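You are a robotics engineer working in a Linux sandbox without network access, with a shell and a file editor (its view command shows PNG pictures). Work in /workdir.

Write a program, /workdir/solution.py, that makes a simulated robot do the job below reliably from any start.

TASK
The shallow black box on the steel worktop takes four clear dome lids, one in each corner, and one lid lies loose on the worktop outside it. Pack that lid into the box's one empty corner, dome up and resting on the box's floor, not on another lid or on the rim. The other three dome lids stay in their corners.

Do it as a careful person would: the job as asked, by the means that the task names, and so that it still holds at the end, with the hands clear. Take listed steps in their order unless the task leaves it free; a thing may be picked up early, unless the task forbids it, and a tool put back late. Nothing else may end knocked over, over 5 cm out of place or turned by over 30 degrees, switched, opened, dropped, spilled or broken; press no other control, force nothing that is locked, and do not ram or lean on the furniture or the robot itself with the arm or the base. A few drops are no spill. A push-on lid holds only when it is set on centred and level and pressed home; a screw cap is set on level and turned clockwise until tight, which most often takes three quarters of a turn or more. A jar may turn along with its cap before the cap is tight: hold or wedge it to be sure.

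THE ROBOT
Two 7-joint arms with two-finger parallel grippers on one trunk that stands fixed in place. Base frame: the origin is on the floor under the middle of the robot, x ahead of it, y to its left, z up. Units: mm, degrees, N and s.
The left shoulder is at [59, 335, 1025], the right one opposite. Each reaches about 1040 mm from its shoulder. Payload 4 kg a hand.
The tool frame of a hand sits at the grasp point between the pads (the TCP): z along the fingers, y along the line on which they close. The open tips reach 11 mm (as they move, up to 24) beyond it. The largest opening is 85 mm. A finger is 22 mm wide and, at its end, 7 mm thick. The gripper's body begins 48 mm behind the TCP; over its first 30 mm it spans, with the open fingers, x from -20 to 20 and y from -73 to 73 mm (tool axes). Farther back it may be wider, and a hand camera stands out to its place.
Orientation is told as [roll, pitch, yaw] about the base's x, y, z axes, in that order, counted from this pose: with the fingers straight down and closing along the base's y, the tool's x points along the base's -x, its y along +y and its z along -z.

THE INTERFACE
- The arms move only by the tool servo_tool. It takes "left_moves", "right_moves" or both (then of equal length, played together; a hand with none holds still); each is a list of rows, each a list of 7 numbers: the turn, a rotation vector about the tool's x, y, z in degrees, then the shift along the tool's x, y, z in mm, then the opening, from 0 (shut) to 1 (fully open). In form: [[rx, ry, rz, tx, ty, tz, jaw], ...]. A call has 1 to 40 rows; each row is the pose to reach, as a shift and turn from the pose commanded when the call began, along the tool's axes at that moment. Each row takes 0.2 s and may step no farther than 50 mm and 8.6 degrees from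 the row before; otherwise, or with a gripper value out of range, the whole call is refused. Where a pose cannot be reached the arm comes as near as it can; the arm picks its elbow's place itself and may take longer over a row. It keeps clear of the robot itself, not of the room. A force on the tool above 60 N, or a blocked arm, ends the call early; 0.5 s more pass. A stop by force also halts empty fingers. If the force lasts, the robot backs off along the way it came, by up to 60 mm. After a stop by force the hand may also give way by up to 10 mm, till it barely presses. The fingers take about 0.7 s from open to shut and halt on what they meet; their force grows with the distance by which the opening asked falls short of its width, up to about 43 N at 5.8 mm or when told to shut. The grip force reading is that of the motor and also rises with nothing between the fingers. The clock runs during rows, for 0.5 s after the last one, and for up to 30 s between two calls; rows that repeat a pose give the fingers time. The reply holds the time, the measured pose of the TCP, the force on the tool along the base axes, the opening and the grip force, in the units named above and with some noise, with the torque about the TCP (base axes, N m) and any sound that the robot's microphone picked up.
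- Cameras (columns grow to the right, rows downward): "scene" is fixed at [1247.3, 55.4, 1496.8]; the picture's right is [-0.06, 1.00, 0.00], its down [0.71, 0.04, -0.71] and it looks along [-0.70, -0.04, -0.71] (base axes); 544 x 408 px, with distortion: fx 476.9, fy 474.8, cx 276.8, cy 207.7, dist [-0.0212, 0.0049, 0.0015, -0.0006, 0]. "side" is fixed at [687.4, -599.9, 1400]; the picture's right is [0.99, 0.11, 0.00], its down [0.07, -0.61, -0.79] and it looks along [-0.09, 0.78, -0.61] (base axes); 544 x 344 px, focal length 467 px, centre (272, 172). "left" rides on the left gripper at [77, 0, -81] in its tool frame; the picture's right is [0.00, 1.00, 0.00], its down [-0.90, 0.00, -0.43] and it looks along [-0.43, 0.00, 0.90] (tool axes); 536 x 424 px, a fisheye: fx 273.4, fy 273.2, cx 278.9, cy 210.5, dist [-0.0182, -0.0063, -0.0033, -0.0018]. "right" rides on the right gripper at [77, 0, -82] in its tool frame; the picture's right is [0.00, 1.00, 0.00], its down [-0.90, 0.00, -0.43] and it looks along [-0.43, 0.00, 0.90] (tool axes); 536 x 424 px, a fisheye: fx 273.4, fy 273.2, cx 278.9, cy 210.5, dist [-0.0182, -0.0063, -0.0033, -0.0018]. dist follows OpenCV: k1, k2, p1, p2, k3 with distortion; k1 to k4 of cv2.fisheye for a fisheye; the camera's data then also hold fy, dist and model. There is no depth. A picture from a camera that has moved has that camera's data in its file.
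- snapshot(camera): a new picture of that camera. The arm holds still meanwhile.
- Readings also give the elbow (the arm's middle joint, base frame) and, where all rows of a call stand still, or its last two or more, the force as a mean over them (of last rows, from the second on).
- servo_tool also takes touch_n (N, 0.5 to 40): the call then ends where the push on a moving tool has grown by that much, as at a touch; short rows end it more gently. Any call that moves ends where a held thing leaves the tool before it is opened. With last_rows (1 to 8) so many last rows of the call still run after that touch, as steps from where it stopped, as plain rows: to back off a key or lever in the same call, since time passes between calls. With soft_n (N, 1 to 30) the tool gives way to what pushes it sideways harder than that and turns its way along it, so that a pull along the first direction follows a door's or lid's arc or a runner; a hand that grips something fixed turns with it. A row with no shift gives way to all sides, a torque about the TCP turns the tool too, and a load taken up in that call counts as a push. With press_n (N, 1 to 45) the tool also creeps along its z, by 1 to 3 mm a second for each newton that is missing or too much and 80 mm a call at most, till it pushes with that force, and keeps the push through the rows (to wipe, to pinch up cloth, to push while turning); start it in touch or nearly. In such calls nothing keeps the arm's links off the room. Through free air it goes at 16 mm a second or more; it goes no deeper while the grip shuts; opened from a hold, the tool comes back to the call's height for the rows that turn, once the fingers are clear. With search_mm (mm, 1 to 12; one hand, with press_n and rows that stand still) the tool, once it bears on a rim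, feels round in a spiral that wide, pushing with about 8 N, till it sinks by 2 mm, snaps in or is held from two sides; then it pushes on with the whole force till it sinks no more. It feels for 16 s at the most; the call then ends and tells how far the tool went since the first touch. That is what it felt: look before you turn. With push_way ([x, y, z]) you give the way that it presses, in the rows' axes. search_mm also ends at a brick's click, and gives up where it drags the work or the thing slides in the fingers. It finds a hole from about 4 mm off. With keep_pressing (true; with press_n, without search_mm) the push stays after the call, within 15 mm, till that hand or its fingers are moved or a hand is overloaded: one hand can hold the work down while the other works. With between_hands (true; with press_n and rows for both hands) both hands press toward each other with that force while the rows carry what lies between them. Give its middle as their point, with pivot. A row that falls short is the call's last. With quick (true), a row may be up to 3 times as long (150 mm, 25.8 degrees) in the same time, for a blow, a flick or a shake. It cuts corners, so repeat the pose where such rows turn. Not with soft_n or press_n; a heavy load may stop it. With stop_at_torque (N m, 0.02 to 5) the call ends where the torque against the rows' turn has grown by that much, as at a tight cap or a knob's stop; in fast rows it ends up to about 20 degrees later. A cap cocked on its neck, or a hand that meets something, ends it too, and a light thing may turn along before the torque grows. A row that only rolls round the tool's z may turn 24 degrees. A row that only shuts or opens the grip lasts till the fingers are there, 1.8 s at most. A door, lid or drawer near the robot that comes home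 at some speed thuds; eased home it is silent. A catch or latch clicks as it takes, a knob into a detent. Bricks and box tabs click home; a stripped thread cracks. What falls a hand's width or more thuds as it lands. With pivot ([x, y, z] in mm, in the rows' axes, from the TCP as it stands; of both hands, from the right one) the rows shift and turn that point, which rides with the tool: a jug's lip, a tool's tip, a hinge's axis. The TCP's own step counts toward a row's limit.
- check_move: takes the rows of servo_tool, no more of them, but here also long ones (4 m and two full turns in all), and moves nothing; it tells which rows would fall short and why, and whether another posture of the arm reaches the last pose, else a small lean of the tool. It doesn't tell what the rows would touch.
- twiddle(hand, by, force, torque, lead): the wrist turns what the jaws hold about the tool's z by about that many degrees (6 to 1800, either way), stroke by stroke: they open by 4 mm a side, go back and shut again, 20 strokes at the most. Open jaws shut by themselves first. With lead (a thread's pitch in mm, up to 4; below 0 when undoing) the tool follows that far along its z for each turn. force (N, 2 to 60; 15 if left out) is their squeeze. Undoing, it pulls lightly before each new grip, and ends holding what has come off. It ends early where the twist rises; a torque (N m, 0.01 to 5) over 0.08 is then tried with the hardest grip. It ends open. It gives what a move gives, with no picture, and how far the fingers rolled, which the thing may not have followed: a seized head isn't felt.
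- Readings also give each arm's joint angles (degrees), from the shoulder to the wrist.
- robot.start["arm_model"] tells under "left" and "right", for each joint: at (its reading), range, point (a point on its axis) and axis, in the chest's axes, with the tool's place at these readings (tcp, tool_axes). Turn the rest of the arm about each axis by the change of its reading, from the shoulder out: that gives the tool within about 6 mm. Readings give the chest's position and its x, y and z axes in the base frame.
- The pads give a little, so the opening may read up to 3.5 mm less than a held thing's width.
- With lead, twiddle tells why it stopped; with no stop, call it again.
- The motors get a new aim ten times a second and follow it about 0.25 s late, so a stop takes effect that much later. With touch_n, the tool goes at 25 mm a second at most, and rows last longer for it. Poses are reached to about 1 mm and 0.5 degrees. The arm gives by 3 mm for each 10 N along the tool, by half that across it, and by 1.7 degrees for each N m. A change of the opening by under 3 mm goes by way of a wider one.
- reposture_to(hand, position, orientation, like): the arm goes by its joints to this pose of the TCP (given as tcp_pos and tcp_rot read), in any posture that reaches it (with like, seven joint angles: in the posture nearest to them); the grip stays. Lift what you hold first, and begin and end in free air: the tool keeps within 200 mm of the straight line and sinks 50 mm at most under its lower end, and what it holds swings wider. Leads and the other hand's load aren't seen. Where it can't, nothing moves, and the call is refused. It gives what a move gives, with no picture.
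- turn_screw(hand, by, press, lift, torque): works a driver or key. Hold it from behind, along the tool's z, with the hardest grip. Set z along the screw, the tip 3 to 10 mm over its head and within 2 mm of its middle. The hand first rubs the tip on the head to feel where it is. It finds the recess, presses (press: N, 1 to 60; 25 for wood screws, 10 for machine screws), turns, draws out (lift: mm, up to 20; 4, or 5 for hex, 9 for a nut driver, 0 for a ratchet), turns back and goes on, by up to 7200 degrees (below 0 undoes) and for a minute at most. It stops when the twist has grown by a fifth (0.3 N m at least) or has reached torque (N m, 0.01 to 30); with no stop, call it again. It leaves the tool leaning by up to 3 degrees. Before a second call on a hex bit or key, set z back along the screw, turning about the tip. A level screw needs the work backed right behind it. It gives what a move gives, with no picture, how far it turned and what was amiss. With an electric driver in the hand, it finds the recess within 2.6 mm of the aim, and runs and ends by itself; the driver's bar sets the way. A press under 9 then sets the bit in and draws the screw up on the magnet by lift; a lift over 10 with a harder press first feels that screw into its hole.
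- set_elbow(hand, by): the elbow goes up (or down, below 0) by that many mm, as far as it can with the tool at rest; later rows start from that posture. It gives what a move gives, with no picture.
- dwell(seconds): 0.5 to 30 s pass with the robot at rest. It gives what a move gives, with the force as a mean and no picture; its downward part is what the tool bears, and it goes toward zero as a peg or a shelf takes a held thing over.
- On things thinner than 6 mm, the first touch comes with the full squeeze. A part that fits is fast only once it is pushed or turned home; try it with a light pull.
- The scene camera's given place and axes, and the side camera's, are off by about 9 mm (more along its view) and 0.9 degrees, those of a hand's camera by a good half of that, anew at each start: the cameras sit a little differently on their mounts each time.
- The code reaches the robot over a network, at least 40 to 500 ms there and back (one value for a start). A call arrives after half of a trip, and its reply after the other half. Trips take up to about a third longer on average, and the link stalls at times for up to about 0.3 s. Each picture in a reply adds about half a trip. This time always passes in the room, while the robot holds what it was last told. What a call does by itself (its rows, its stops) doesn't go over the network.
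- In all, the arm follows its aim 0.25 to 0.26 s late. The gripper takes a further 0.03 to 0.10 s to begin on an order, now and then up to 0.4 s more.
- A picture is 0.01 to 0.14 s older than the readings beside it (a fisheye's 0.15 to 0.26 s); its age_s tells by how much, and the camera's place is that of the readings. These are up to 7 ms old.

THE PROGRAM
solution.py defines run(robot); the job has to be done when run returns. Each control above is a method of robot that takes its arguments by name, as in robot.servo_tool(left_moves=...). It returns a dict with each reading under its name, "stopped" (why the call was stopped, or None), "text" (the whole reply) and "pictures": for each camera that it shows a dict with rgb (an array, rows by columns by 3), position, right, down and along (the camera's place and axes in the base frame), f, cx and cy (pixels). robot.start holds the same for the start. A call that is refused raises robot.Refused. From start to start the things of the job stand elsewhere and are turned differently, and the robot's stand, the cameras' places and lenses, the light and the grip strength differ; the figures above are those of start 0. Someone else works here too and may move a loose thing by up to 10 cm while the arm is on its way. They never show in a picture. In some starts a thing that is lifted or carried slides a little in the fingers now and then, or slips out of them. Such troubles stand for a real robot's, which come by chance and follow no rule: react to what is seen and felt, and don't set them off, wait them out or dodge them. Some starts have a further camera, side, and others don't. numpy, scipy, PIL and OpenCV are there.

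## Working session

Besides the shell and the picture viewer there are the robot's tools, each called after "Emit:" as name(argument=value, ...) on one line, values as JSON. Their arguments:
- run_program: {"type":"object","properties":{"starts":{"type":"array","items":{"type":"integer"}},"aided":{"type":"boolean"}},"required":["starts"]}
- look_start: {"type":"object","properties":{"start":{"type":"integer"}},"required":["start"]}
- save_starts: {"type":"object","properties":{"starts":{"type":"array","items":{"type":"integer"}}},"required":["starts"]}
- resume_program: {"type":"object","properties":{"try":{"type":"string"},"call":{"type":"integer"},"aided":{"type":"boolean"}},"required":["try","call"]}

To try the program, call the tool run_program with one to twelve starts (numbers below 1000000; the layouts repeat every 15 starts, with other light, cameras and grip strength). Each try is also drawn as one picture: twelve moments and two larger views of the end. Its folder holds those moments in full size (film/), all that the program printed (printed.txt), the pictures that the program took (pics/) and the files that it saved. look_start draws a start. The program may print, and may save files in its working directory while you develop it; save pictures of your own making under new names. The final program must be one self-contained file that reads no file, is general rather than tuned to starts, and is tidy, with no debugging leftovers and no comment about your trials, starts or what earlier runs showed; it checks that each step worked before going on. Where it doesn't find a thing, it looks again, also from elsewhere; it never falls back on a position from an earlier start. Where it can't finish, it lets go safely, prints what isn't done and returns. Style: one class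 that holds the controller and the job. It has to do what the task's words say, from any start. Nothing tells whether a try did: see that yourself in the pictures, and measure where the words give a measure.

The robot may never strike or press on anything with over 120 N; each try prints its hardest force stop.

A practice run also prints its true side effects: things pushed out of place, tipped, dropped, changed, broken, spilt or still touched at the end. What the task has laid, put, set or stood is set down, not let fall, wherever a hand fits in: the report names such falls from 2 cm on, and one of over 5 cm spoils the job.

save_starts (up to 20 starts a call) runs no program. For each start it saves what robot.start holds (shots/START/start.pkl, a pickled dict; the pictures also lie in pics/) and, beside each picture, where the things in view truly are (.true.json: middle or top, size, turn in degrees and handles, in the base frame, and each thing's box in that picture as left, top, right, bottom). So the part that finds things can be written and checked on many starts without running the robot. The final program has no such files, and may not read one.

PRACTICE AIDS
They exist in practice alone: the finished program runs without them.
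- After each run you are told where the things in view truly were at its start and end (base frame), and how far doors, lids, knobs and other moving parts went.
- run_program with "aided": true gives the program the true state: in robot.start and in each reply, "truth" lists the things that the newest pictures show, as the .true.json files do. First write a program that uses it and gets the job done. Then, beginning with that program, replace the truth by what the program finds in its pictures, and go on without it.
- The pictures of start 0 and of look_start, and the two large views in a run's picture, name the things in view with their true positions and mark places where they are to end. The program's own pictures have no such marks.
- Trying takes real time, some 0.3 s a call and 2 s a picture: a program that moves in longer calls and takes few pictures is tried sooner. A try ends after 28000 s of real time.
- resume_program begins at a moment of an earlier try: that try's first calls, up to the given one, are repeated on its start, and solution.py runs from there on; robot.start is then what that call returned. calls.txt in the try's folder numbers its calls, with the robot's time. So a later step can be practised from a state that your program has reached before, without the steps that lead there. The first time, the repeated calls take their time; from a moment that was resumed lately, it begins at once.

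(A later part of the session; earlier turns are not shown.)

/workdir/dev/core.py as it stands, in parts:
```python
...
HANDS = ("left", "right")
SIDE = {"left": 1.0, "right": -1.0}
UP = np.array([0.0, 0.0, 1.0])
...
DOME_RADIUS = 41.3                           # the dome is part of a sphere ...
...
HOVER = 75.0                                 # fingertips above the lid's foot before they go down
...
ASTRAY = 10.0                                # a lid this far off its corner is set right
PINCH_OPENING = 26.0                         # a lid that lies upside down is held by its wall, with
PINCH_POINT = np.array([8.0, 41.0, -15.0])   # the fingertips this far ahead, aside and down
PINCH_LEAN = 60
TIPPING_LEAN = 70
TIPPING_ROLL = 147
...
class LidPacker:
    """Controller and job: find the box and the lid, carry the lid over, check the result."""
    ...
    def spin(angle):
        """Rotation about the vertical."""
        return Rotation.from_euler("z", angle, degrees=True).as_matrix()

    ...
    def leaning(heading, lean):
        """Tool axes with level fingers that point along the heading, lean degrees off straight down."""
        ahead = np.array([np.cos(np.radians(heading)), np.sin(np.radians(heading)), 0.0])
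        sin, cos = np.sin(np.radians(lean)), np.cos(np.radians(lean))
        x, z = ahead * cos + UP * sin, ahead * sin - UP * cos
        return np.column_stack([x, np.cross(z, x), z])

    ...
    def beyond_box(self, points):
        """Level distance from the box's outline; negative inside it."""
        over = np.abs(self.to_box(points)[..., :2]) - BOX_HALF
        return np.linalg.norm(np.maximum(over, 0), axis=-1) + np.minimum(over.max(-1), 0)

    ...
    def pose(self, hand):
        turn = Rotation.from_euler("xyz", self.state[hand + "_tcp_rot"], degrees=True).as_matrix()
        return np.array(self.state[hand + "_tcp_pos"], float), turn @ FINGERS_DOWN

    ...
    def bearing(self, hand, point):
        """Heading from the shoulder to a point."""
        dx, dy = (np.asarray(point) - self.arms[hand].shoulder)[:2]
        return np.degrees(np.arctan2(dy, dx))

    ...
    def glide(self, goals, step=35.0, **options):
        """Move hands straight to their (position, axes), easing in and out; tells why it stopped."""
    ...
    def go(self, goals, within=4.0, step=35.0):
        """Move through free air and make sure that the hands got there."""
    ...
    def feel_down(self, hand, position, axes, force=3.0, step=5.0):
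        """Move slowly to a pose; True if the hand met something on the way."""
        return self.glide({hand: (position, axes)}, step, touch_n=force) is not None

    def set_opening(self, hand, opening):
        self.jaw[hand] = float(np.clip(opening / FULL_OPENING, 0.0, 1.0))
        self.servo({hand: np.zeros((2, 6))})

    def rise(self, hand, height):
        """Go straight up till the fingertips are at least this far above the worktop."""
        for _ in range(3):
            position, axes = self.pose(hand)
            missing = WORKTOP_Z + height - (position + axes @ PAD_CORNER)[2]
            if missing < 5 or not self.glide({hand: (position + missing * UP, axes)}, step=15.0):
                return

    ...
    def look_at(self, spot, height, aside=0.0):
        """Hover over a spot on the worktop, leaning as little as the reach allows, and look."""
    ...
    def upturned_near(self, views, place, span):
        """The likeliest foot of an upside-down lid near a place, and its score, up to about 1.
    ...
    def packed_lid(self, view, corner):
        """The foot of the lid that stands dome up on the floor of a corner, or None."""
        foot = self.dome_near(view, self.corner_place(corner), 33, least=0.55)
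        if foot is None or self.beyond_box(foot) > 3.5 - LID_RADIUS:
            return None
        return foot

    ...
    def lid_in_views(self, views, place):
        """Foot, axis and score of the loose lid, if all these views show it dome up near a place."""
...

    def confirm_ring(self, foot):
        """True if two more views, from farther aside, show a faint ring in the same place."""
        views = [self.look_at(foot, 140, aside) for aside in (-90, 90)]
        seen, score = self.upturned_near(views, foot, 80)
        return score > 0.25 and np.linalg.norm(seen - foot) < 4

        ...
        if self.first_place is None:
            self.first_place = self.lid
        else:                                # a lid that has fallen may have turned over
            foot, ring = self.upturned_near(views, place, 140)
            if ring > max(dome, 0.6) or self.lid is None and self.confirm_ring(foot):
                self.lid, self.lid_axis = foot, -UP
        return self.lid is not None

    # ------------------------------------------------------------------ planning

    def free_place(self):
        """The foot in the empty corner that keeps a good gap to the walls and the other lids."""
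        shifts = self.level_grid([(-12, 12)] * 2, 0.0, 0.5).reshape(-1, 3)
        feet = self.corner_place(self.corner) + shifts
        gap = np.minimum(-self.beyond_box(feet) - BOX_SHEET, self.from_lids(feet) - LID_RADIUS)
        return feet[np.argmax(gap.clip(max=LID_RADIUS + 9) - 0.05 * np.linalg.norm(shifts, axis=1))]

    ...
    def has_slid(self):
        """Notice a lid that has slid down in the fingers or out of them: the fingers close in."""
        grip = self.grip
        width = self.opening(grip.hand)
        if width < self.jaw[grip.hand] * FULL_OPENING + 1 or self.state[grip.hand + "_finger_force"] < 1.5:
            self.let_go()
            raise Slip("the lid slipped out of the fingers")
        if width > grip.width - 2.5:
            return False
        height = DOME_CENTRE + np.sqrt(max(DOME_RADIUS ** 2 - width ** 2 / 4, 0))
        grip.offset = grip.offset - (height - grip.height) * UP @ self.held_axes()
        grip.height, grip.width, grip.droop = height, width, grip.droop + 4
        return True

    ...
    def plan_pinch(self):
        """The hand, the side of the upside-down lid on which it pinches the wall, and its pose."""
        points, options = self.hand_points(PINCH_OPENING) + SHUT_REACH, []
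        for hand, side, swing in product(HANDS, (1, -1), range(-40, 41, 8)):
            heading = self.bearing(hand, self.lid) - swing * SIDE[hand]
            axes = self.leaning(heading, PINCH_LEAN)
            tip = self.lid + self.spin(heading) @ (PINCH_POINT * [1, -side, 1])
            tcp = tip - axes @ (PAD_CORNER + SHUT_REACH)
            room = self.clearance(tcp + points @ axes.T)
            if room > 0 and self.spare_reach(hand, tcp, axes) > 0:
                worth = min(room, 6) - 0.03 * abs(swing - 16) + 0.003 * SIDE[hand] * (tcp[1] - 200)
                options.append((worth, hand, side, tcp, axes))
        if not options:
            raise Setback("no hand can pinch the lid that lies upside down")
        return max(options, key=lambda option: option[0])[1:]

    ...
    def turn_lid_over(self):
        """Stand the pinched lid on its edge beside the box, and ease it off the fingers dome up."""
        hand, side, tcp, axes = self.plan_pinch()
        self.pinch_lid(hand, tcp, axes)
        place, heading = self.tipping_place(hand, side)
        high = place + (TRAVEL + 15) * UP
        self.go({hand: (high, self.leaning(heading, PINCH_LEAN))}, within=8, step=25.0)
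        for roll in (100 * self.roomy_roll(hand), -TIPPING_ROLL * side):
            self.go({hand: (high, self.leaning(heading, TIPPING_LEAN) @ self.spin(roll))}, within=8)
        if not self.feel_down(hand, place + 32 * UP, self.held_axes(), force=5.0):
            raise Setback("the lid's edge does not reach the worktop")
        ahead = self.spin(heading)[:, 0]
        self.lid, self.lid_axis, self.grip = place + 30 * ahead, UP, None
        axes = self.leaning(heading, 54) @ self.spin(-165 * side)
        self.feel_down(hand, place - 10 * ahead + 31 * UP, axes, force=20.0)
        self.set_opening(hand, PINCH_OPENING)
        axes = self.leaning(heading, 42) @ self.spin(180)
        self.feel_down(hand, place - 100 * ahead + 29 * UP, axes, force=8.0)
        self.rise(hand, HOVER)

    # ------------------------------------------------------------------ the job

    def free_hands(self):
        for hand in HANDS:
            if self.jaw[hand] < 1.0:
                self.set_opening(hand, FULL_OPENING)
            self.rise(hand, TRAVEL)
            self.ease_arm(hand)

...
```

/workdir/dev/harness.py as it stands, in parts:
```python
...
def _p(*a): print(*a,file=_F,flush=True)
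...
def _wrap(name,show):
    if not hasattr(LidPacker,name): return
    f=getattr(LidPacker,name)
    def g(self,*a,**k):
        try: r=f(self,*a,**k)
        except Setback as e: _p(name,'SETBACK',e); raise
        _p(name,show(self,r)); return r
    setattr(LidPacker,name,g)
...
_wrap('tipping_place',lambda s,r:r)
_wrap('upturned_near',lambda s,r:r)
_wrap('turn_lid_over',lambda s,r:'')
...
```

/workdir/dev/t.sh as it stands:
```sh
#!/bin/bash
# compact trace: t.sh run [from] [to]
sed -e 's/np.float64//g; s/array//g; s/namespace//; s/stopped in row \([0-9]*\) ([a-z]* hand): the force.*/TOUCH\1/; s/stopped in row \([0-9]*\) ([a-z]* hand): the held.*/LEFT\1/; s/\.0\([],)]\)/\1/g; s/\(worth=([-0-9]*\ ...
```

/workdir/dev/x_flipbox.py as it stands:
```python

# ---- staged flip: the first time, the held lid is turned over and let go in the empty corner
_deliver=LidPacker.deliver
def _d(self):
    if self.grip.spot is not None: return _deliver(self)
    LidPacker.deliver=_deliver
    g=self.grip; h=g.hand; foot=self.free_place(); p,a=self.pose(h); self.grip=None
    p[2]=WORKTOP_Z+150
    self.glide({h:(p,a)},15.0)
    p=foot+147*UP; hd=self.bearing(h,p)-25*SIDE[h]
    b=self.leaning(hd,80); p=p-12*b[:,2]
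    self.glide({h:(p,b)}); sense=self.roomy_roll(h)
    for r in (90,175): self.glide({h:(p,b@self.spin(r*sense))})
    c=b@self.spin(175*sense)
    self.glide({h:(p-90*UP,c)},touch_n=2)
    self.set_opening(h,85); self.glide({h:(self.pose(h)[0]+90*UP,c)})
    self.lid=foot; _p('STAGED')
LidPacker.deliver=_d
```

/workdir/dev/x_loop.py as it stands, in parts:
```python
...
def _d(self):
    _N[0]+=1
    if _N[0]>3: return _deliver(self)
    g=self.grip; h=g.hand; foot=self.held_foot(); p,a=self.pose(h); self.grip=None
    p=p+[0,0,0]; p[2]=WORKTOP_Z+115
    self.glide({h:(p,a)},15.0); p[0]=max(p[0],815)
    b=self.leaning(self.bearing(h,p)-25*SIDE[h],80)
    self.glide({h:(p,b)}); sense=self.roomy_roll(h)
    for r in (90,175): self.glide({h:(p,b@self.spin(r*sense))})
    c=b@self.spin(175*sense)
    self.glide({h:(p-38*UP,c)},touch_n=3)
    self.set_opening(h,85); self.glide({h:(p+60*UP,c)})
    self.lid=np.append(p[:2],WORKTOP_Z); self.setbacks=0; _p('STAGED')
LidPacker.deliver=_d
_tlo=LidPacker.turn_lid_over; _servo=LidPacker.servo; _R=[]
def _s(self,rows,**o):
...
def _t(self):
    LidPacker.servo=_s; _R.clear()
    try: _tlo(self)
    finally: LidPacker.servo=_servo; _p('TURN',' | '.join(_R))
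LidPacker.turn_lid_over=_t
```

```bash
cd /workdir/dev && python3 - <<'E'
s=open('core.py').read()
s=s.replace("33, least=0.55)","33, least=0.65)")
a=s.index("    def confirm_ring(self"); b=s.index("    # ------------------------------------------------------------------ planning")
s=s[:a]+'''    def confirm_ring(self, foot, score):
        """True if two more views, from other places, show a faint ring where it was seen."""
        views = [self.look_at(foot, 190, aside) for aside in (-70, 70)]
        seen, second_score = self.upturned_near(views, foot, 80)
        return score + second_score > 0.6 and np.linalg.norm(seen - foot) < 6

    def confirm_lid(self, place):
        """Look at a place from two sides; True if both views show the lid in the same pose."""
        views = [self.look_at(place, 170, aside) for aside in (-45, 45)]
        self.lid, self.lid_axis, dome = self.lid_in_views(views, place)
        if self.first_place is None:
            self.first_place = self.lid
        elif self.beyond_box(place) < 360:   # a lid that has fallen there may have turned over
            foot, ring = self.upturned_near(views, place, 140)
            if ring > max(dome, 0.6) or self.lid is None and self.confirm_ring(foot, ring):
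                self.lid, self.lid_axis = foot, -UP
        return self.lid is not None

'''+s[b:]
s=s.replace('''        for hand, side, swing in product(HANDS, (1, -1), range(-40, 41, 8)):
            heading = self.bearing(hand, self.lid) - swing * SIDE[hand]
            axes = self.leaning(heading, PINCH_LEAN)
            tip = self.lid + self.spin(heading) @ (PINCH_POINT * [1, -side, 1])
''','''        for hand, side, swing, lean in product(HANDS, (1, -1), range(-40, 41, 8), PINCH_LEANS):
            heading = self.bearing(hand, self.lid) - swing * SIDE[hand]
            axes, depth = self.leaning(heading, lean), PINCH_LENGTH / np.tan(np.radians(lean))
            tip = self.lid + self.spin(heading) @ [8, -side * DOME_RADIUS, -depth]
''')
s=s.replace("worth = min(room, 6) - 0.03 * abs(swing - 16) + 0.003 * SIDE[hand] * (tcp[1] - 200)","worth = min(room, 5) + 0.3 * lean - 0.04 * abs(swing - 24) + 0.003 * SIDE[hand] * tcp[1]")
s=s.replace("self.go({hand: (high, self.leaning(heading, PINCH_LEAN))}, within=8, step=25.0)","self.go({hand: (high, self.leaning(heading, TIPPING_LEAN))}, within=8, step=25.0)")
s=s.replace('''PINCH_OPENING = 26.0                         # a lid that lies upside down is held by its wall, with
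PINCH_POINT = np.array([8.0, 41.0, -15.0])   # the fingertips this far ahead, aside and down
PINCH_LEAN = 60
''','''PINCH_OPENING = 26.0                         # a lid that lies upside down is held by its wall
PINCH_LENGTH = 27.0                          # how much of the wall's length the fingers cover
PINCH_LEANS = (60, 64, 68)
''')
a=s.index("        ahead = self.spin(heading)[:, 0]\n        self.lid, self.lid_axis, self.grip"); b=s.index("    # ------------------------------------------------------------------ the job")
s=s[:a]+'''        ahead = self.spin(heading)[:, 0]
        self.lid, self.lid_axis, self.grip = place + 30 * ahead, UP, None
        for opening, back, lean in ((self.opening(hand) + 5, 25, 52), (PINCH_OPENING, 100, 42)):
            self.set_opening(hand, opening)
            axes = self.leaning(heading, lean) @ self.spin(180)
            self.feel_down(hand, place - back * ahead + 29 * UP, axes, force=8.0)
        self.rise(hand, HOVER)

'''+s[b:]
open('core.py','w').write(s)
h=open('harness.py').read()
h=h.replace("_wrap('upturned_near',lambda s,r:r)","_wrap('upturned_near',lambda s,r:(r[0],round(float(r[1]),2)))")
open('harness.py','w').write(h)
x=open('x_loop.py').read()
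x=x.replace("self.glide({h:(p-38*UP,c)},touch_n=3)","self.glide({h:(p-44*UP,c)},touch_n=3)").replace("_p('TURN',","_p('TURN',_L[-1],")
x+='''
_L=[]; _pl=LidPacker.pinch_lid
def _q(self,hand,tcp,axes): _L.append(f"{hand} lean {np.degrees(np.arccos(-axes[2,2])):.0f}"); _pl(self,hand,tcp,axes)
LidPacker.pinch_lid=_q
MAX_SETBACKS=4
'''
open('x_loop.py','w').write(x)
E
cd .. && cat dev/core.py dev/harness.py dev/x_loop.py > solution.py && python3 -c "import solution"
```

```text
(no output)
```

Emit:
run_program(starts=[199,202,203,198], aided=true)

```text
start 199: the program ran to its end; ended at 539 s after 211 calls; force stops 0; side effects: none; picture: runs/038_start199/film.png
truly, at the start (base frame, mm): dome lid middle [777.0, -207.0, 822.0], turned 65.0 degrees; lid caddy middle [792.0, 77.0, 818.0], turned 6.0 degrees; dome lid middle [732.0, 120.0, 825.0], turned 6.0 degrees
truly, at the end (base frame, mm): dome lid middle [744.0, 24.0, 825.0], turned -96.0 degrees; lid caddy middle [792.0, 77.0, 818.0], turned 6.0 degrees; dome lid middle [732.0, 120.0, 825.0], turned 6.0 degrees
truly, parts that move: kettle switch turns from 0 (shut) to 14 (open) degrees: 0 at the start, 0 to 0 on the way, 0 at the end; kettle lid turns from 0 (shut) to 82 (open) degrees: -0 at the start, -0 to -0 on the way, -0 at the end
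Setback: the lid lay upside down and had to be turned over
Setback: the lid lay upside down and had to be turned over
Setback: the lid lay upside down and had to be turned over
Done: a lid stands in each corner of the box.

start 202: the program ran to its end; ended at 568 s after 218 calls; force stops 0; side effects: none; picture: runs/038_start202/film.png
truly, at the start (base frame, mm): dome lid middle [797.0, -180.0, 822.0], turned -99.0 degrees; lid caddy middle [866.0, 116.0, 818.0], turned 95.0 degrees; dome lid middle [811.0, 166.0, 825.0], turned 95.0 degrees; dome lid middle [821.0, 57.0, 825.0], turned 95.0 degrees
truly, at the end (base frame, mm): dome lid middle [918.0, 65.0, 825.0], turned 45.0 degrees; lid caddy middle [866.0, 116.0, 818.0], turned 95.0 degrees; dome lid middle [811.0, 166.0, 825.0], turned 95.0 degrees
truly, parts that move: kettle switch turns from 0 (shut) to 14 (open) degrees: 0 at the start, 0 to 0 on the way, 0 at the end; kettle lid turns from 0 (shut) to 82 (open) degrees: -0 at the start, -0 to -0 on the way, -0 at the end
Setback: the lid is no longer under the hand
Setback: the lid lay upside down and had to be turned over
Setback: the lid lay upside down and had to be turned over
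Setback: the lid lay upside down and had to be turned over
Done: a lid stands in each corner of the box.

start 203: the program ran to its end; ended at 541 s after 248 calls; force stops 0; side effects: none; picture: runs/038_start203/film.png
truly, at the start (base frame, mm): dome lid middle [801.0, -279.0, 822.0], turned 141.0 degrees; lid caddy middle [823.0, -28.0, 818.0], turned 7.0 degrees; dome lid middle [762.0, 15.0, 825.0], turned 7.0 degrees
truly, at the end (base frame, mm): dome lid middle [775.0, -81.0, 825.0], turned 130.0 degrees; lid caddy middle [823.0, -28.0, 818.0], turned 7.0 degrees; coffee cup middle [811.0, -587.0, 834.0], turned -178.0 degrees
truly, parts that move: kettle switch turns from 0 (shut) to 14 (open) degrees: 0 at the start, 0 to 0 on the way, 0 at the end; kettle lid turns from 0 (shut) to 82 (open) degrees: -0 at the start, -0 to -0 on the way, -0 at the end
Setback: the lid lay upside down and had to be turned over
Setback: the lid slipped out of the fingers
Setback: the lid slipped out of the fingers
Setback: the lid lay upside down and had to be turned over
Setback: the lid lay upside down and had to be turned over
Done: a lid stands in each corner of the box.

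start 198: the program ran to its end; ended at 557 s after 207 calls; force stops 0; side effects: none; picture: runs/038_start198/film.png
truly, at the start (base frame, mm): dome lid middle [766.0, -25.0, 822.0], turned -31.0 degrees; lid caddy middle [808.0, 373.0, 818.0], turned 120.0 degrees; dome lid middle [737.0, 395.0, 825.0], turned 120.0 degrees; dome lid middle [793.0, 300.0, 825.0], turned 120.0 degrees; dome lid middle [824.0, 446.0, 825.0], turned 120.0 degrees; coffee cup middle [811.0, -537.0, 834.0], turned -178.0 degrees
truly, at the end (base frame, mm): dome lid middle [880.0, 349.0, 825.0], turned 32.0 degrees; lid caddy middle [808.0, 373.0, 818.0], turned 120.0 degrees; dome lid middle [737.0, 395.0, 825.0], turned 120.0 degrees; dome lid middle [793.0, 300.0, 825.0], turned 120.0 degrees; dome lid middle [824.0, 446.0, 825.0], turned 120.0 degrees; coffee cup middle [811.0, -537.0, 834.0], turned -178.0 degrees
truly, parts that move: kettle switch turns from 0 (shut) to 14 (open) degrees: 0 at the start, 0 to 0 on the way, 0 at the end; kettle lid turns from 0 (shut) to 82 (open) degrees: -0 at the start, -0 to -0 on the way, -0 at the end
Setback: the lid lay upside down and had to be turned over
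Setback: the lid lay upside down and had to be turned over
Setback: the lid lay upside down and had to be turned over
Done: a lid stands in each corner of the box.
```

```bash
cd /workdir && grep -h "^TURN\|SETBACK" runs/038_*/trace.txt | grep -v "lay upside" | sed 's/np.float64//g;s/array//g' | cut -c1-150 | uniq -c | head -40
```

```text
      1 TURN right lean 68 rz125 o1 43d/70 | rz42T o2 43d/-12 | rz41 o6 37d/-10 | rz34T o6 29d/-8 | rz35 o26 28d/-8 | rz29 o26 0d/0 | rz76 o26 0d/0
      1 TURN left lean 68 lz126 o1 43d/70 | lz46T o1 44d/-12 | lz46 o6 42d/-11 | lz28 o6 27d/-8 | lz28 o26 27d/-8 | lz28 o26 0d/0 | lz77 o26 0d/0
      1 TURN right lean 68 rz124 o1 44d/71 | rz39T o2 42d/-12 | rz38 o7 37d/-10 | rz36T o7 35d/-10 | rz35 o26 33d/-9 | rz29 o26 0d/0 | rz75 o26 0d/0
      1 TURN right lean 68 rz125 o1 43d/71 | rz39T o2 42d/-12 | rz39 o8 37d/-10 | rz30 o8 27d/-8 | rz30 o26 27d/-8 | rz29 o26 0d/0 | rz75 o26 0d/0
      1 TURN right lean 68 rz125 o4 49d/66 | rz42T o4 45d/-13 | rz42 o8 40d/-11 | rz29 o8 29d/-8 | rz29 o26 30d/-8 | rz29 o26 0d/0 | rz75 o26 0d/0
      1 TURN right lean 68 rz125 o1 43d/81 | rz41T o2 42d/-2 | rz40 o7 38d/-10 | rz30 o7 26d/-7 | rz30 o26 26d/-7 | rz28 o26 0d/0 | rz76 o26 0d/0
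      1 hover_over_lid SETBACK the lid is no longer under the hand
      1 pick_up SETBACK the lid is no longer under the hand
      1 work_round SETBACK the lid is no longer under the hand
      1 TURN right lean 68 rz125 o2 43d/79 | rz46T o2 44d/-1 | rz46 o6 43d/-12 | rz28 o6 27d/-8 | rz28 o26 28d/-8 | rz30 o26 0d/0 | rz76 o26 0d/0
      1 TURN right lean 68 rz126 o1 43d/82 | rz45T o1 44d/1 | rz45 o6 43d/-12 | rz28 o6 28d/-8 | rz28 o26 29d/-8 | rz29 o26 0d/0 | rz76 o26 0d/0
      1 TURN right lean 68 rz125 o2 47d/76 | rz47T o2 46d/0 | rz47 o7 42d/-11 | rz28 o7 26d/-7 | rz28 o26 26d/-8 | rz29 o26 0d/0 | rz75 o26 0d/0
      1 TURN right lean 68 rz124 o1 42d/73 | rz36T o2 41d/-12 | rz35 o6 31d/-9 | rz30 o6 23d/-7 | rz30 o26 23d/-7 | rz29 o26 0d/0 | rz76 o26 0d/0
      1 turn_lid_over SETBACK the lid slipped out of the fingers
      1 TURN right lean 68 
      1 work_round SETBACK the lid slipped out of the fingers
      1 turn_lid_over SETBACK the lid slipped out of the fingers
      1 TURN right lean 68 
      1 work_round SETBACK the lid slipped out of the fingers
      1 TURN right lean 68 rz124 o1 44d/79 | rz42T o1 43d/-2 | rz42 o6 38d/-10 | rz30 o6 23d/-7 | rz29 o26 23d/-7 | rz29 o26 0d/0 | rz76 o26 0d/0
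      1 TURN right lean 68 rz126 o5 47d/67 | rz45T o5 47d/-13 | rz45 o10 43d/-12 | rz28 o10 31d/-9 | rz28 o26 32d/-9 | rz29 o26 0d/0 | rz76 o26 0d/0
```

```bash
cd /workdir && dev/t.sh 038_start203 | grep -B7 -A7 "turn_lid_over SETBACK" | grep -v "^TURN\|work_round" | cut -c1-130 | grep -v "left 1\|left 2\|view_box"; echo; grep -h "op [0-3]\.[0-9] " runs/038_*/trace.txt | sed 's/.* op //' | awk '{print $1}' | sort -n | uniq -c | tr '\n' ';'
```

```text
plan_pinch ('right', 1, ([ 867.6, -315.7, 852.3]), ([ 81.7, 43.9, -37.5]))
 #93 t225.2 right 11 [867.2, -315.8, 926.5] [0.6, 67.8, -151.3] op 85.2 0.2 F [-0.5, 0.2, -0.3] 
 #94 t226.6 right 2 [867.2, -315.7, 926.7] [0.5, 67.8, -151.3] op 25.8 0.0 F [-0.3, 1.1, 1.1] 
 #95 t231.3 right 21 [868.3, -317.2, 853.9] [-0.4, 68.2, -152.1] op 25.8 0.2 F [0.5, 0.5, 0.1] 
 #96 t232.7 right 2 [868.3, -316.9, 857] [-1.1, 68.4, -152.7] op 5.5 36.0 F [-1.4, 0.1, 3.6] 
 #97 t235.4 right 11 [867, -314.4, 924.2] [0.6, 67.9, -151.3] op 0.0 31.4 F [-0.2, -0.4, 0.1] 
 #98 t236.6 right 2 [867, -314.4, 924.1] [0.5, 67.9, -151.3] op 6.0 0.1 F [0.3, 0.3, -0.1] 
turn_lid_over SETBACK the lid slipped out of the fingers
 #99 t238.2 right 2 [867, -314.3, 924.2] [0.6, 67.9, -151.3] op 85.2 0.1 F [-0.4, 0.3, 0.5] 
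 #100 t241.4 right 13 [749.9, -55.4, 1018.6] [0.3, 32.1, -157.7] op 85.2 0.0 F [-0.2, -1, -0.4] 
 #101 snap right pic25 [([897, -305, 822], 180, 800)]
 #102 t245.6 right 13 [808.7, -361.6, 969.9] [0, 31.7, -178.7] op 85.2 0.0 F [-0.5, -0.2, 0.3] 
--
plan_pinch ('right', 1, ([ 906. , -346. , 852.3]), ([ 83.3, 40.7, -37.5]))
 #110 t257.4 right 11 [906.2, -348, 925.3] [-0.4, 68.1, -154] op 85.2 0.2 F [0.7, 0.4, -0.9] 
 #111 t258.9 right 2 [905.9, -348, 925.1] [-0.5, 68.1, -154] op 26.4 0.1 F [0, -0.1, 0] 
 #112 t263.5 right 20 [906.8, -345.2, 853.5] [-0.4, 68.1, -154.5] op 26.4 0.0 F [-0.6, -0.1, 0] 
 #113 t264.9 right 2 [907.2, -345.4, 858.9] [0, 68.4, -154] op 5.8 37.5 F [-1.2, -1.2, 4.6] 
 #114 t267.4 right 10 [904.6, -346.1, 921.4] [0.6, 67.7, -153.6] op 0.1 28.2 F [-0.7, 0, -0.3] 
 #115 t268.6 right 2 [904.6, -346.1, 921.2] [0.5, 67.7, -153.6] op 6.2 0.0 F [0.1, -0.7, 0.4] 
turn_lid_over SETBACK the lid slipped out of the fingers
 #116 t270.1 right 2 [904.6, -346.1, 921.3] [0.5, 67.7, -153.6] op 85.2 0.0 F [0, 0.1, 0.2] 
 #117 t273.5 right 14 [753.2, -55.2, 1018.5] [0, 32.2, -158.1] op 85.2 0.2 F [0, -0.3, 0.1] 
 #118 snap right pic30 [([947, -344, 822], 180, 800)]
 #119 t278.0 right 15 [843.8, -392.2, 970.6] [0, 31.9, 179.1] op 85.2 0.1 F [0.5, -0.6, 1.2] 

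      1 0.0;      1 0.1;      4 1.0;     16 1.1;     10 1.3;     12 1.4;      8 1.5;      1 1.6;      1 1.7;      1 1.8;      6 2.1;      1 2.5;      1 2.6;      1 3.1;      1 3.2;      1 3.3;      1 3.4;      1 3.5;      2 3.6;      1 3.8;      4 3.9;
```

```bash
cd /workdir && sed -i 's/^PINCH_LEANS = (60, 64, 68)/PINCH_LEANS = (60, 63, 66)/; s/\* FULL_OPENING + 1 or self.state/* FULL_OPENING + 0.6 or self.state/' dev/core.py && python3 - <<'E'
x=open('/workdir/dev/x_loop.py').read()
open('/workdir/dev/x_turnlog.py','w').write('\n'+x[x.index("_tlo=LidPacker"):].replace('MAX_SETBACKS=4','MAX_SETBACKS=5'))
E
cat dev/core.py dev/harness.py dev/x_flipbox.py dev/x_turnlog.py > solution.py && python3 -c "import solution"
```

```text
(no output)
```

Emit:
run_program(starts=[198,199,210,211,215,219,220,224], aided=true)

```text
start 198: the program ran to its end; ended at 255 s after 92 calls; force stops 0; side effects: none; picture: runs/039_start198/film.png
truly, at the start (base frame, mm): dome lid middle [766.0, -25.0, 822.0], turned -31.0 degrees; lid caddy middle [808.0, 373.0, 818.0], turned 120.0 degrees; dome lid middle [737.0, 395.0, 825.0], turned 120.0 degrees; dome lid middle [793.0, 300.0, 825.0], turned 120.0 degrees; dome lid middle [824.0, 446.0, 825.0], turned 120.0 degrees; coffee cup middle [811.0, -537.0, 834.0], turned -178.0 degrees
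truly, at the end (base frame, mm): dome lid middle [880.0, 350.0, 825.0], turned 2.0 degrees; lid caddy middle [808.0, 373.0, 818.0], turned 120.0 degrees; dome lid middle [736.0, 396.0, 825.0], turned 120.0 degrees; dome lid middle [793.0, 300.0, 825.0], turned 120.0 degrees; dome lid middle [822.0, 451.0, 825.0], turned 121.0 degrees; coffee cup middle [811.0, -537.0, 834.0], turned -178.0 degrees
truly, parts that move: kettle switch turns from 0 (shut) to 14 (open) degrees: 0 at the start, 0 to 0 on the way, 0 at the end; kettle lid turns from 0 (shut) to 82 (open) degrees: -0 at the start, -0 to -0 on the way, -0 at the end
Setback: the lid lay upside down and had to be turned over
Done: a lid stands in each corner of the box.

start 199: the program ran to its end; ended at 247 s after 94 calls; force stops 0; side effects: none; picture: runs/039_start199/film.png
truly, at the start (base frame, mm): dome lid middle [777.0, -207.0, 822.0], turned 65.0 degrees; lid caddy middle [792.0, 77.0, 818.0], turned 6.0 degrees; dome lid middle [732.0, 120.0, 825.0], turned 6.0 degrees
truly, at the end (base frame, mm): dome lid middle [744.0, 18.0, 825.0], turned -57.0 degrees; lid caddy middle [792.0, 71.0, 818.0], turned 8.0 degrees; dome lid middle [731.0, 115.0, 825.0], turned 8.0 degrees
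truly, parts that move: kettle switch turns from 0 (shut) to 14 (open) degrees: 0 at the start, 0 to 0 on the way, 0 at the end; kettle lid turns from 0 (shut) to 82 (open) degrees: -0 at the start, -0 to -0 on the way, -0 at the end
Setback: the lid lay upside down and had to be turned over
Done: a lid stands in each corner of the box.

start 210: the program ran to its end; ended at 279 s after 119 calls; force stops 0; side effects: none; picture: runs/039_start210/film.png
truly, at the start (base frame, mm): dome lid middle [820.0, -122.0, 822.0], turned -117.0 degrees; lid caddy middle [802.0, 164.0, 818.0], turned 2.0 degrees
truly, at the end (base frame, mm): dome lid middle [751.0, 117.0, 825.0], turned 114.0 degrees; lid caddy middle [803.0, 164.0, 818.0], turned 2.0 degrees; dome lid middle [746.0, 212.0, 825.0], turned 2.0 degrees; coffee cup middle [761.0, -637.0, 834.0], turned -178.0 degrees
truly, parts that move: kettle switch turns from 0 (shut) to 14 (open) degrees: 0 at the start, 0 to 0 on the way, 0 at the end; kettle lid turns from 0 (shut) to 82 (open) degrees: -0 at the start, -0 to -0 on the way, -0 at the end
Setback: a hand fell 30 mm short
Setback: the lid lay upside down and had to be turned over
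Done: a lid stands in each corner of the box.

start 211: the program ran to its end; ended at 297 s after 121 calls; force stops 0; side effects: none; picture: runs/039_start211/film.png
truly, at the start (base frame, mm): dome lid middle [808.0, -329.0, 822.0], turned -158.0 degrees; lid caddy middle [852.0, 292.0, 818.0], turned -102.0 degrees; dome lid middle [792.0, 249.0, 825.0], turned -102.0 degrees; dome lid middle [889.0, 228.0, 825.0], turned -102.0 degrees
truly, at the end (base frame, mm): dome lid middle [819.0, 357.0, 825.0], turned -99.0 degrees; lid caddy middle [852.0, 292.0, 818.0], turned -102.0 degrees; dome lid middle [792.0, 249.0, 825.0], turned -102.0 degrees; coffee cup middle [811.0, -587.0, 834.0], turned -178.0 degrees
truly, parts that move: kettle switch turns from 0 (shut) to 14 (open) degrees: 0 at the start, 0 to 0 on the way, 0 at the end; kettle lid turns from 0 (shut) to 82 (open) degrees: -0 at the start, -0 to -0 on the way, -0 at the end
Setback: the lid lay upside down and had to be turned over
Done: a lid stands in each corner of the box.

start 215: the program ran to its end; ended at 227 s after 99 calls; force stops 0; side effects: none; picture: runs/039_start215/film.png
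truly, at the start (base frame, mm): dome lid middle [853.0, -204.0, 822.0], turned 100.0 degrees; lid caddy middle [901.0, 291.0, 818.0], turned -11.0 degrees
truly, at the end (base frame, mm): dome lid middle [839.0, 255.0, 825.0], turned 175.0 degrees; lid caddy middle [901.0, 291.0, 818.0], turned -11.0 degrees; dome lid middle [857.0, 351.0, 825.0], turned -11.0 degrees; coffee cup middle [861.0, -537.0, 834.0], turned -178.0 degrees
truly, parts that move: kettle switch turns from 0 (shut) to 14 (open) degrees: 0 at the start, 0 to 0 on the way, 0 at the end; kettle lid turns from 0 (shut) to 82 (open) degrees: -0 at the start, -0 to -0 on the way, -0 at the end; right bar fridge door turns from 0 (shut) to 105 (open) degrees: 0 at the start, 0 to 0 on the way, 0 at the end; second bar cabinet drawer slides from 0 (shut) to 475 (open) mm: 0 at the start, 0 to 0 on the way, 0 at the end
Slip: the lid slid in the fingers
Done: a lid stands in each corner of the box.

start 219: the program ran to its end; ended at 324 s after 125 calls; force stops 0; side effects: none; picture: runs/039_start219/film.png
truly, at the start (base frame, mm): dome lid middle [840.0, -368.0, 822.0], turned -126.0 degrees; lid caddy middle [888.0, 62.0, 818.0], turned 124.0 degrees
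truly, at the end (base frame, mm): dome lid middle [957.0, 44.0, 825.0], turned 71.0 degrees; lid caddy middle [888.0, 62.0, 818.0], turned 124.0 degrees
truly, parts that move: kettle switch turns from 0 (shut) to 14 (open) degrees: 0 at the start, 0 to 0 on the way, 0 at the end; kettle lid turns from 0 (shut) to 82 (open) degrees: -0 at the start, -0 to -0 on the way, -0 at the end
Setback: the lid lay upside down and had to be turned over
Done: a lid stands in each corner of the box.

start 220: the program ran to its end; ended at 509 s after 221 calls; force stops 0; side effects: dome lid on the floor; picture: runs/039_start220/film.png
truly, at the start (base frame, mm): dome lid middle [931.0, -135.0, 822.0], turned 10.0 degrees; lid caddy middle [829.0, 334.0, 818.0], turned 123.0 degrees
truly, at the end (base frame, mm): dome lid middle [371.0, 103.0, 22.0], turned -33.0 degrees; lid caddy middle [828.0, 333.0, 818.0], turned 123.0 degrees; dome lid middle [752.0, 345.0, 825.0], turned 121.0 degrees; dome lid middle [840.0, 407.0, 825.0], turned 123.0 degrees; dome lid middle [816.0, 260.0, 825.0], turned 123.0 degrees; coffee cup middle [811.0, -587.0, 834.0], turned -178.0 degrees
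truly, parts that move: kettle switch turns from 0 (shut) to 14 (open) degrees: 0 at the start, 0 to 0 on the way, 0 at the end; kettle lid turns from 0 (shut) to 82 (open) degrees: -0 at the start, -0 to -0 on the way, -0 at the end
Setback: the loose lid was not found
Setback: the loose lid was not found
Setback: the loose lid was not found
Setback: the loose lid was not found
Setback: the loose lid was not found
Not done: the box does not hold a lid in each corner.

start 224: the program ran to its end; ended at 359 s after 159 calls; force stops 0; side effects: none; picture: runs/039_start224/film.png
truly, at the start (base frame, mm): dome lid middle [785.0, -311.0, 822.0], turned 65.0 degrees; lid caddy middle [871.0, 220.0, 818.0], turned -96.0 degrees
truly, at the end (base frame, mm): dome lid middle [830.0, 281.0, 825.0], turned 70.0 degrees; lid caddy middle [871.0, 220.0, 818.0], turned -96.0 degrees; coffee cup middle [811.0, -587.0, 834.0], turned -178.0 degrees; dome lid middle [815.0, 171.0, 825.0], turned -96.0 degrees
truly, parts that move: kettle switch turns from 0 (shut) to 14 (open) degrees: 0 at the start, 0 to 0 on the way, 0 at the end; kettle lid turns from 0 (shut) to 82 (open) degrees: -0 at the start, -0 to -0 on the way, -0 at the end
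Setback: the lid lay upside down and had to be turned over
Setback: the lid lay upside down and had to be turned over
Done: a lid stands in each corner of the box.
```

```bash
cd /workdir && for d in runs/039_*; do echo $d; grep -h "^TURN\|work_round SETBACK" $d/trace.txt | grep -v "lay upside" | cut -c1-130 | uniq -c; done
```

```text
runs/039_start198
      1 TURN left lean 60 lz125 o6 58d/58 | lz48T o6 52d/-14 | lz48 o11 48d/-13 | lz30 o11 49d/-13 | lz30 o26 48d/-13 | lz28 o26 0d/0 | lz
runs/039_start199
      1 TURN left lean 66 lz125 o1 48d/61 | lz47T o2 46d/-13 | lz46 o6 39d/-11 | lz29 o6 22d/-6 | lz29 o26 21d/-6 | lz29 o26 0d/0 | lz76 o
runs/039_start210
      1 TURN left lean 66 
      1 work_round SETBACK a hand fell 30 mm short
      1 TURN right lean 66 rz126 o4 51d/60 | rz48T o4 48d/-14 | rz47 o10 47d/-13 | rz28 o10 32d/-9 | rz28 o26 32d/-9 | rz29 o26 0d/0 | rz7
runs/039_start211
      1 TURN left lean 66 lz126 o2 45d/78 | lz46T o2 46d/-2 | lz46 o6 43d/-12 | lz29 o6 28d/-8 | lz29 o26 28d/-8 | lz29 o26 0d/0 | lz75 o2
runs/039_start215
runs/039_start219
      1 TURN right lean 66 rz125 o2 46d/78 | rz45T o2 47d/-3 | rz45 o8 43d/-12 | rz28 o8 29d/-8 | rz28 o26 31d/-9 | rz28 o26 0d/0 | rz76 o
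runs/039_start220
      5 work_round SETBACK the loose lid was not found
runs/039_start224
      1 TURN left lean 66 lz125 o5 50d/63 | lz46T o5 49d/-13 | lz47 o10 45d/-12 | lz30 o10 176d/-3 | lz30 o26 180d/0 | lz29 o26 180d/0 | l
      1 TURN right lean 66 rz125 o5 52d/61 | rz45T o4 47d/-13 | rz46 o10 44d/-12 | rz30 o10 32d/-9 | rz29 o26 33d/-9 | rz29 o26 0d/0 | rz7
```

```bash
cd /workdir && dev/t.sh 039_start220 | grep -B9 -A4 STAGED | cut -c1-130 | head -16; echo; dev/t.sh 039_start210 | grep -m1 -A19 plan_pinch | cut -c1-130; sed -n '/^1 /,$p' runs/039_start210/calls.txt | wc -l
```

```text
 #43 t107.5 left 2 [812.7, -87.5, 826.7] [0, 33.2, 150] op 80.9 43.7 F [0, -0.4, 1.1] 
pick_up (hand='left', lean=33, height=11, spot=None, worth=(0.1), heading=-30, offset=([-18. , -0. , 20.1]), width=80.9, droop=(0)
 #44 t110.6 left 12 [813.3, -87.7, 949.7] [-0.3, 32.8, 149.8] op 81.0 43.8 F [0.3, -0.1, -0.7] 
 #45 t113.2 left 17 [848.2, 105.1, 952.1] [-1.8, 54.8, 150.9] op 57.4 0.1 F [0.8, 3.5, -0.3] LEFT9
 #46 t118.3 left 22 [888.8, 314, 950.5] [79.8, -0.3, -116.8] op 57.4 0.1 F [0.4, 0, 1.1] 
 #47 t123.1 left 20 [890.2, 319.4, 953.6] [26.4, -78.7, -53.2] op 57.4 0.0 F [-0.1, -0.1, 0] 
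 #48 t126.6 left 5 [890.4, 320.1, 893.3] [26.5, -78.5, -53.3] op 57.4 0.1 F [0.2, 0.3, -0.8] TOUCH3
 #49 t128.2 left 2 [890.3, 320.1, 893.7] [26.8, -78.7, -53.6] op 85.3 0.0 F [0.1, -0.2, -0.7] 
 #50 t129.9 left 5 [890.6, 319.3, 983.5] [27, -79, -53.8] op 85.3 0.1 F [0.6, -0.8, 0] 
STAGED
work_round False
 #51 t133.8 left 16 [519.4, 401.6, 1080.8] [27.1, -79, -53.9] op 85.3 0.0 F [0.4, -0.4, 0] 
 #52 t145.9 REPOSTURE left [519.9, 399.8, 1079.9] [0, 30.2, -179.8] [67.6, 16.8, 100.9, 108.1, -39.7, 53.4, 47.9] None
 #53 t148.9 left 11 [753.2, 333.6, 1018.4] [-0.2, 31.6, 179.6] op 85.3 0.1 F [0.1, 0.3, 0] 

plan_pinch ('left', 1, ([713.2, 94.9, 854.8]), ([ 68.5, -60.4, -40.7]))
 #38 t97.0 left 10 [712.5, 95.9, 931.6] [-0.1, 66, 138.7] op 85.3 0.0 F [-0.7, -0.3, -0.1] 
 #39 t98.6 left 2 [712.5, 95.9, 931.5] [0, 66, 138.7] op 25.6 0.1 F [-0.4, 0.3, -0.2] 
 #40 t103.4 left 21 [712.3, 92.8, 855] [0, 66, 138.7] op 25.6 0.2 F [0.5, -0.4, 0] 
 #41 t105.1 left 2 [712.6, 92.8, 857.5] [-0.7, 66.2, 137.6] op 5.9 23.0 F [-0.3, 0.7, 3.4] 
 #42 t107.9 left 11 [712.9, 96.1, 927.1] [0.5, 65.9, 139.3] op 4.1 20.3 F [-0.1, 0.3, 0.2] 
tipping_place (([ 884. , -201.2, 800. ]), (-69.88833393820823))
 #43 t112.1 left 19 [869.2, -173.3, 924.7] [1.1, 70, 114] op 4.1 20.1 F [0, 0.1, 0] 
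 #44 t113.2 left 3 [868.5, -175, 925.6] [1.1, 69.9, 114] op 4.1 19.7 F [-0.1, 0.6, -0.2] 
 #45 t114.3 left 3 [868.2, -176.1, 924.3] [1.1, 70, 114] op 4.1 19.2 F [-0.1, -0.5, -0.2] 
turn_lid_over SETBACK a hand fell 30 mm short
TURN left lean 66 
work_round SETBACK a hand fell 30 mm short
 #46 t119.0 left 32 [866.4, -176.3, 859.8] [-1, 70.1, 112] op 2.6 18.8 F [-1.3, 1, 2.9] TOUCH20
lower_onto (np.False_, ([ 866.4, -176.3, 859.8]))
 #47 t120.1 left 2 [866.5, -174.8, 857.5] [0.5, 70.2, 113.4] op 7.9 0.1 F [0.8, -0.2, 0.1] 
 #48 t121.5 left 4 [867.9, -173.8, 889.1] [0.5, 69.8, 113.4] op 7.9 0.0 F [0.1, 0.5, -0.8] 
 #49 t123.1 left 2 [867.8, -173.8, 889] [0.5, 69.8, 113.5] op 85.3 0.1 F [0.9, -0.2, 0.4] 
 #50 t124.6 left 5 [867.7, -174.1, 926.2] [0.5, 69.8, 113.4] op 85.3 0.0 F [-0.3, 0.2, 0.2] 
 #51 t128.6 left 16 [728.2, 179.8, 1019.4] [0, 31.9, 166.9] op 85.3 0.0 F [-0.3, -0.4, 0.5] 
119
```

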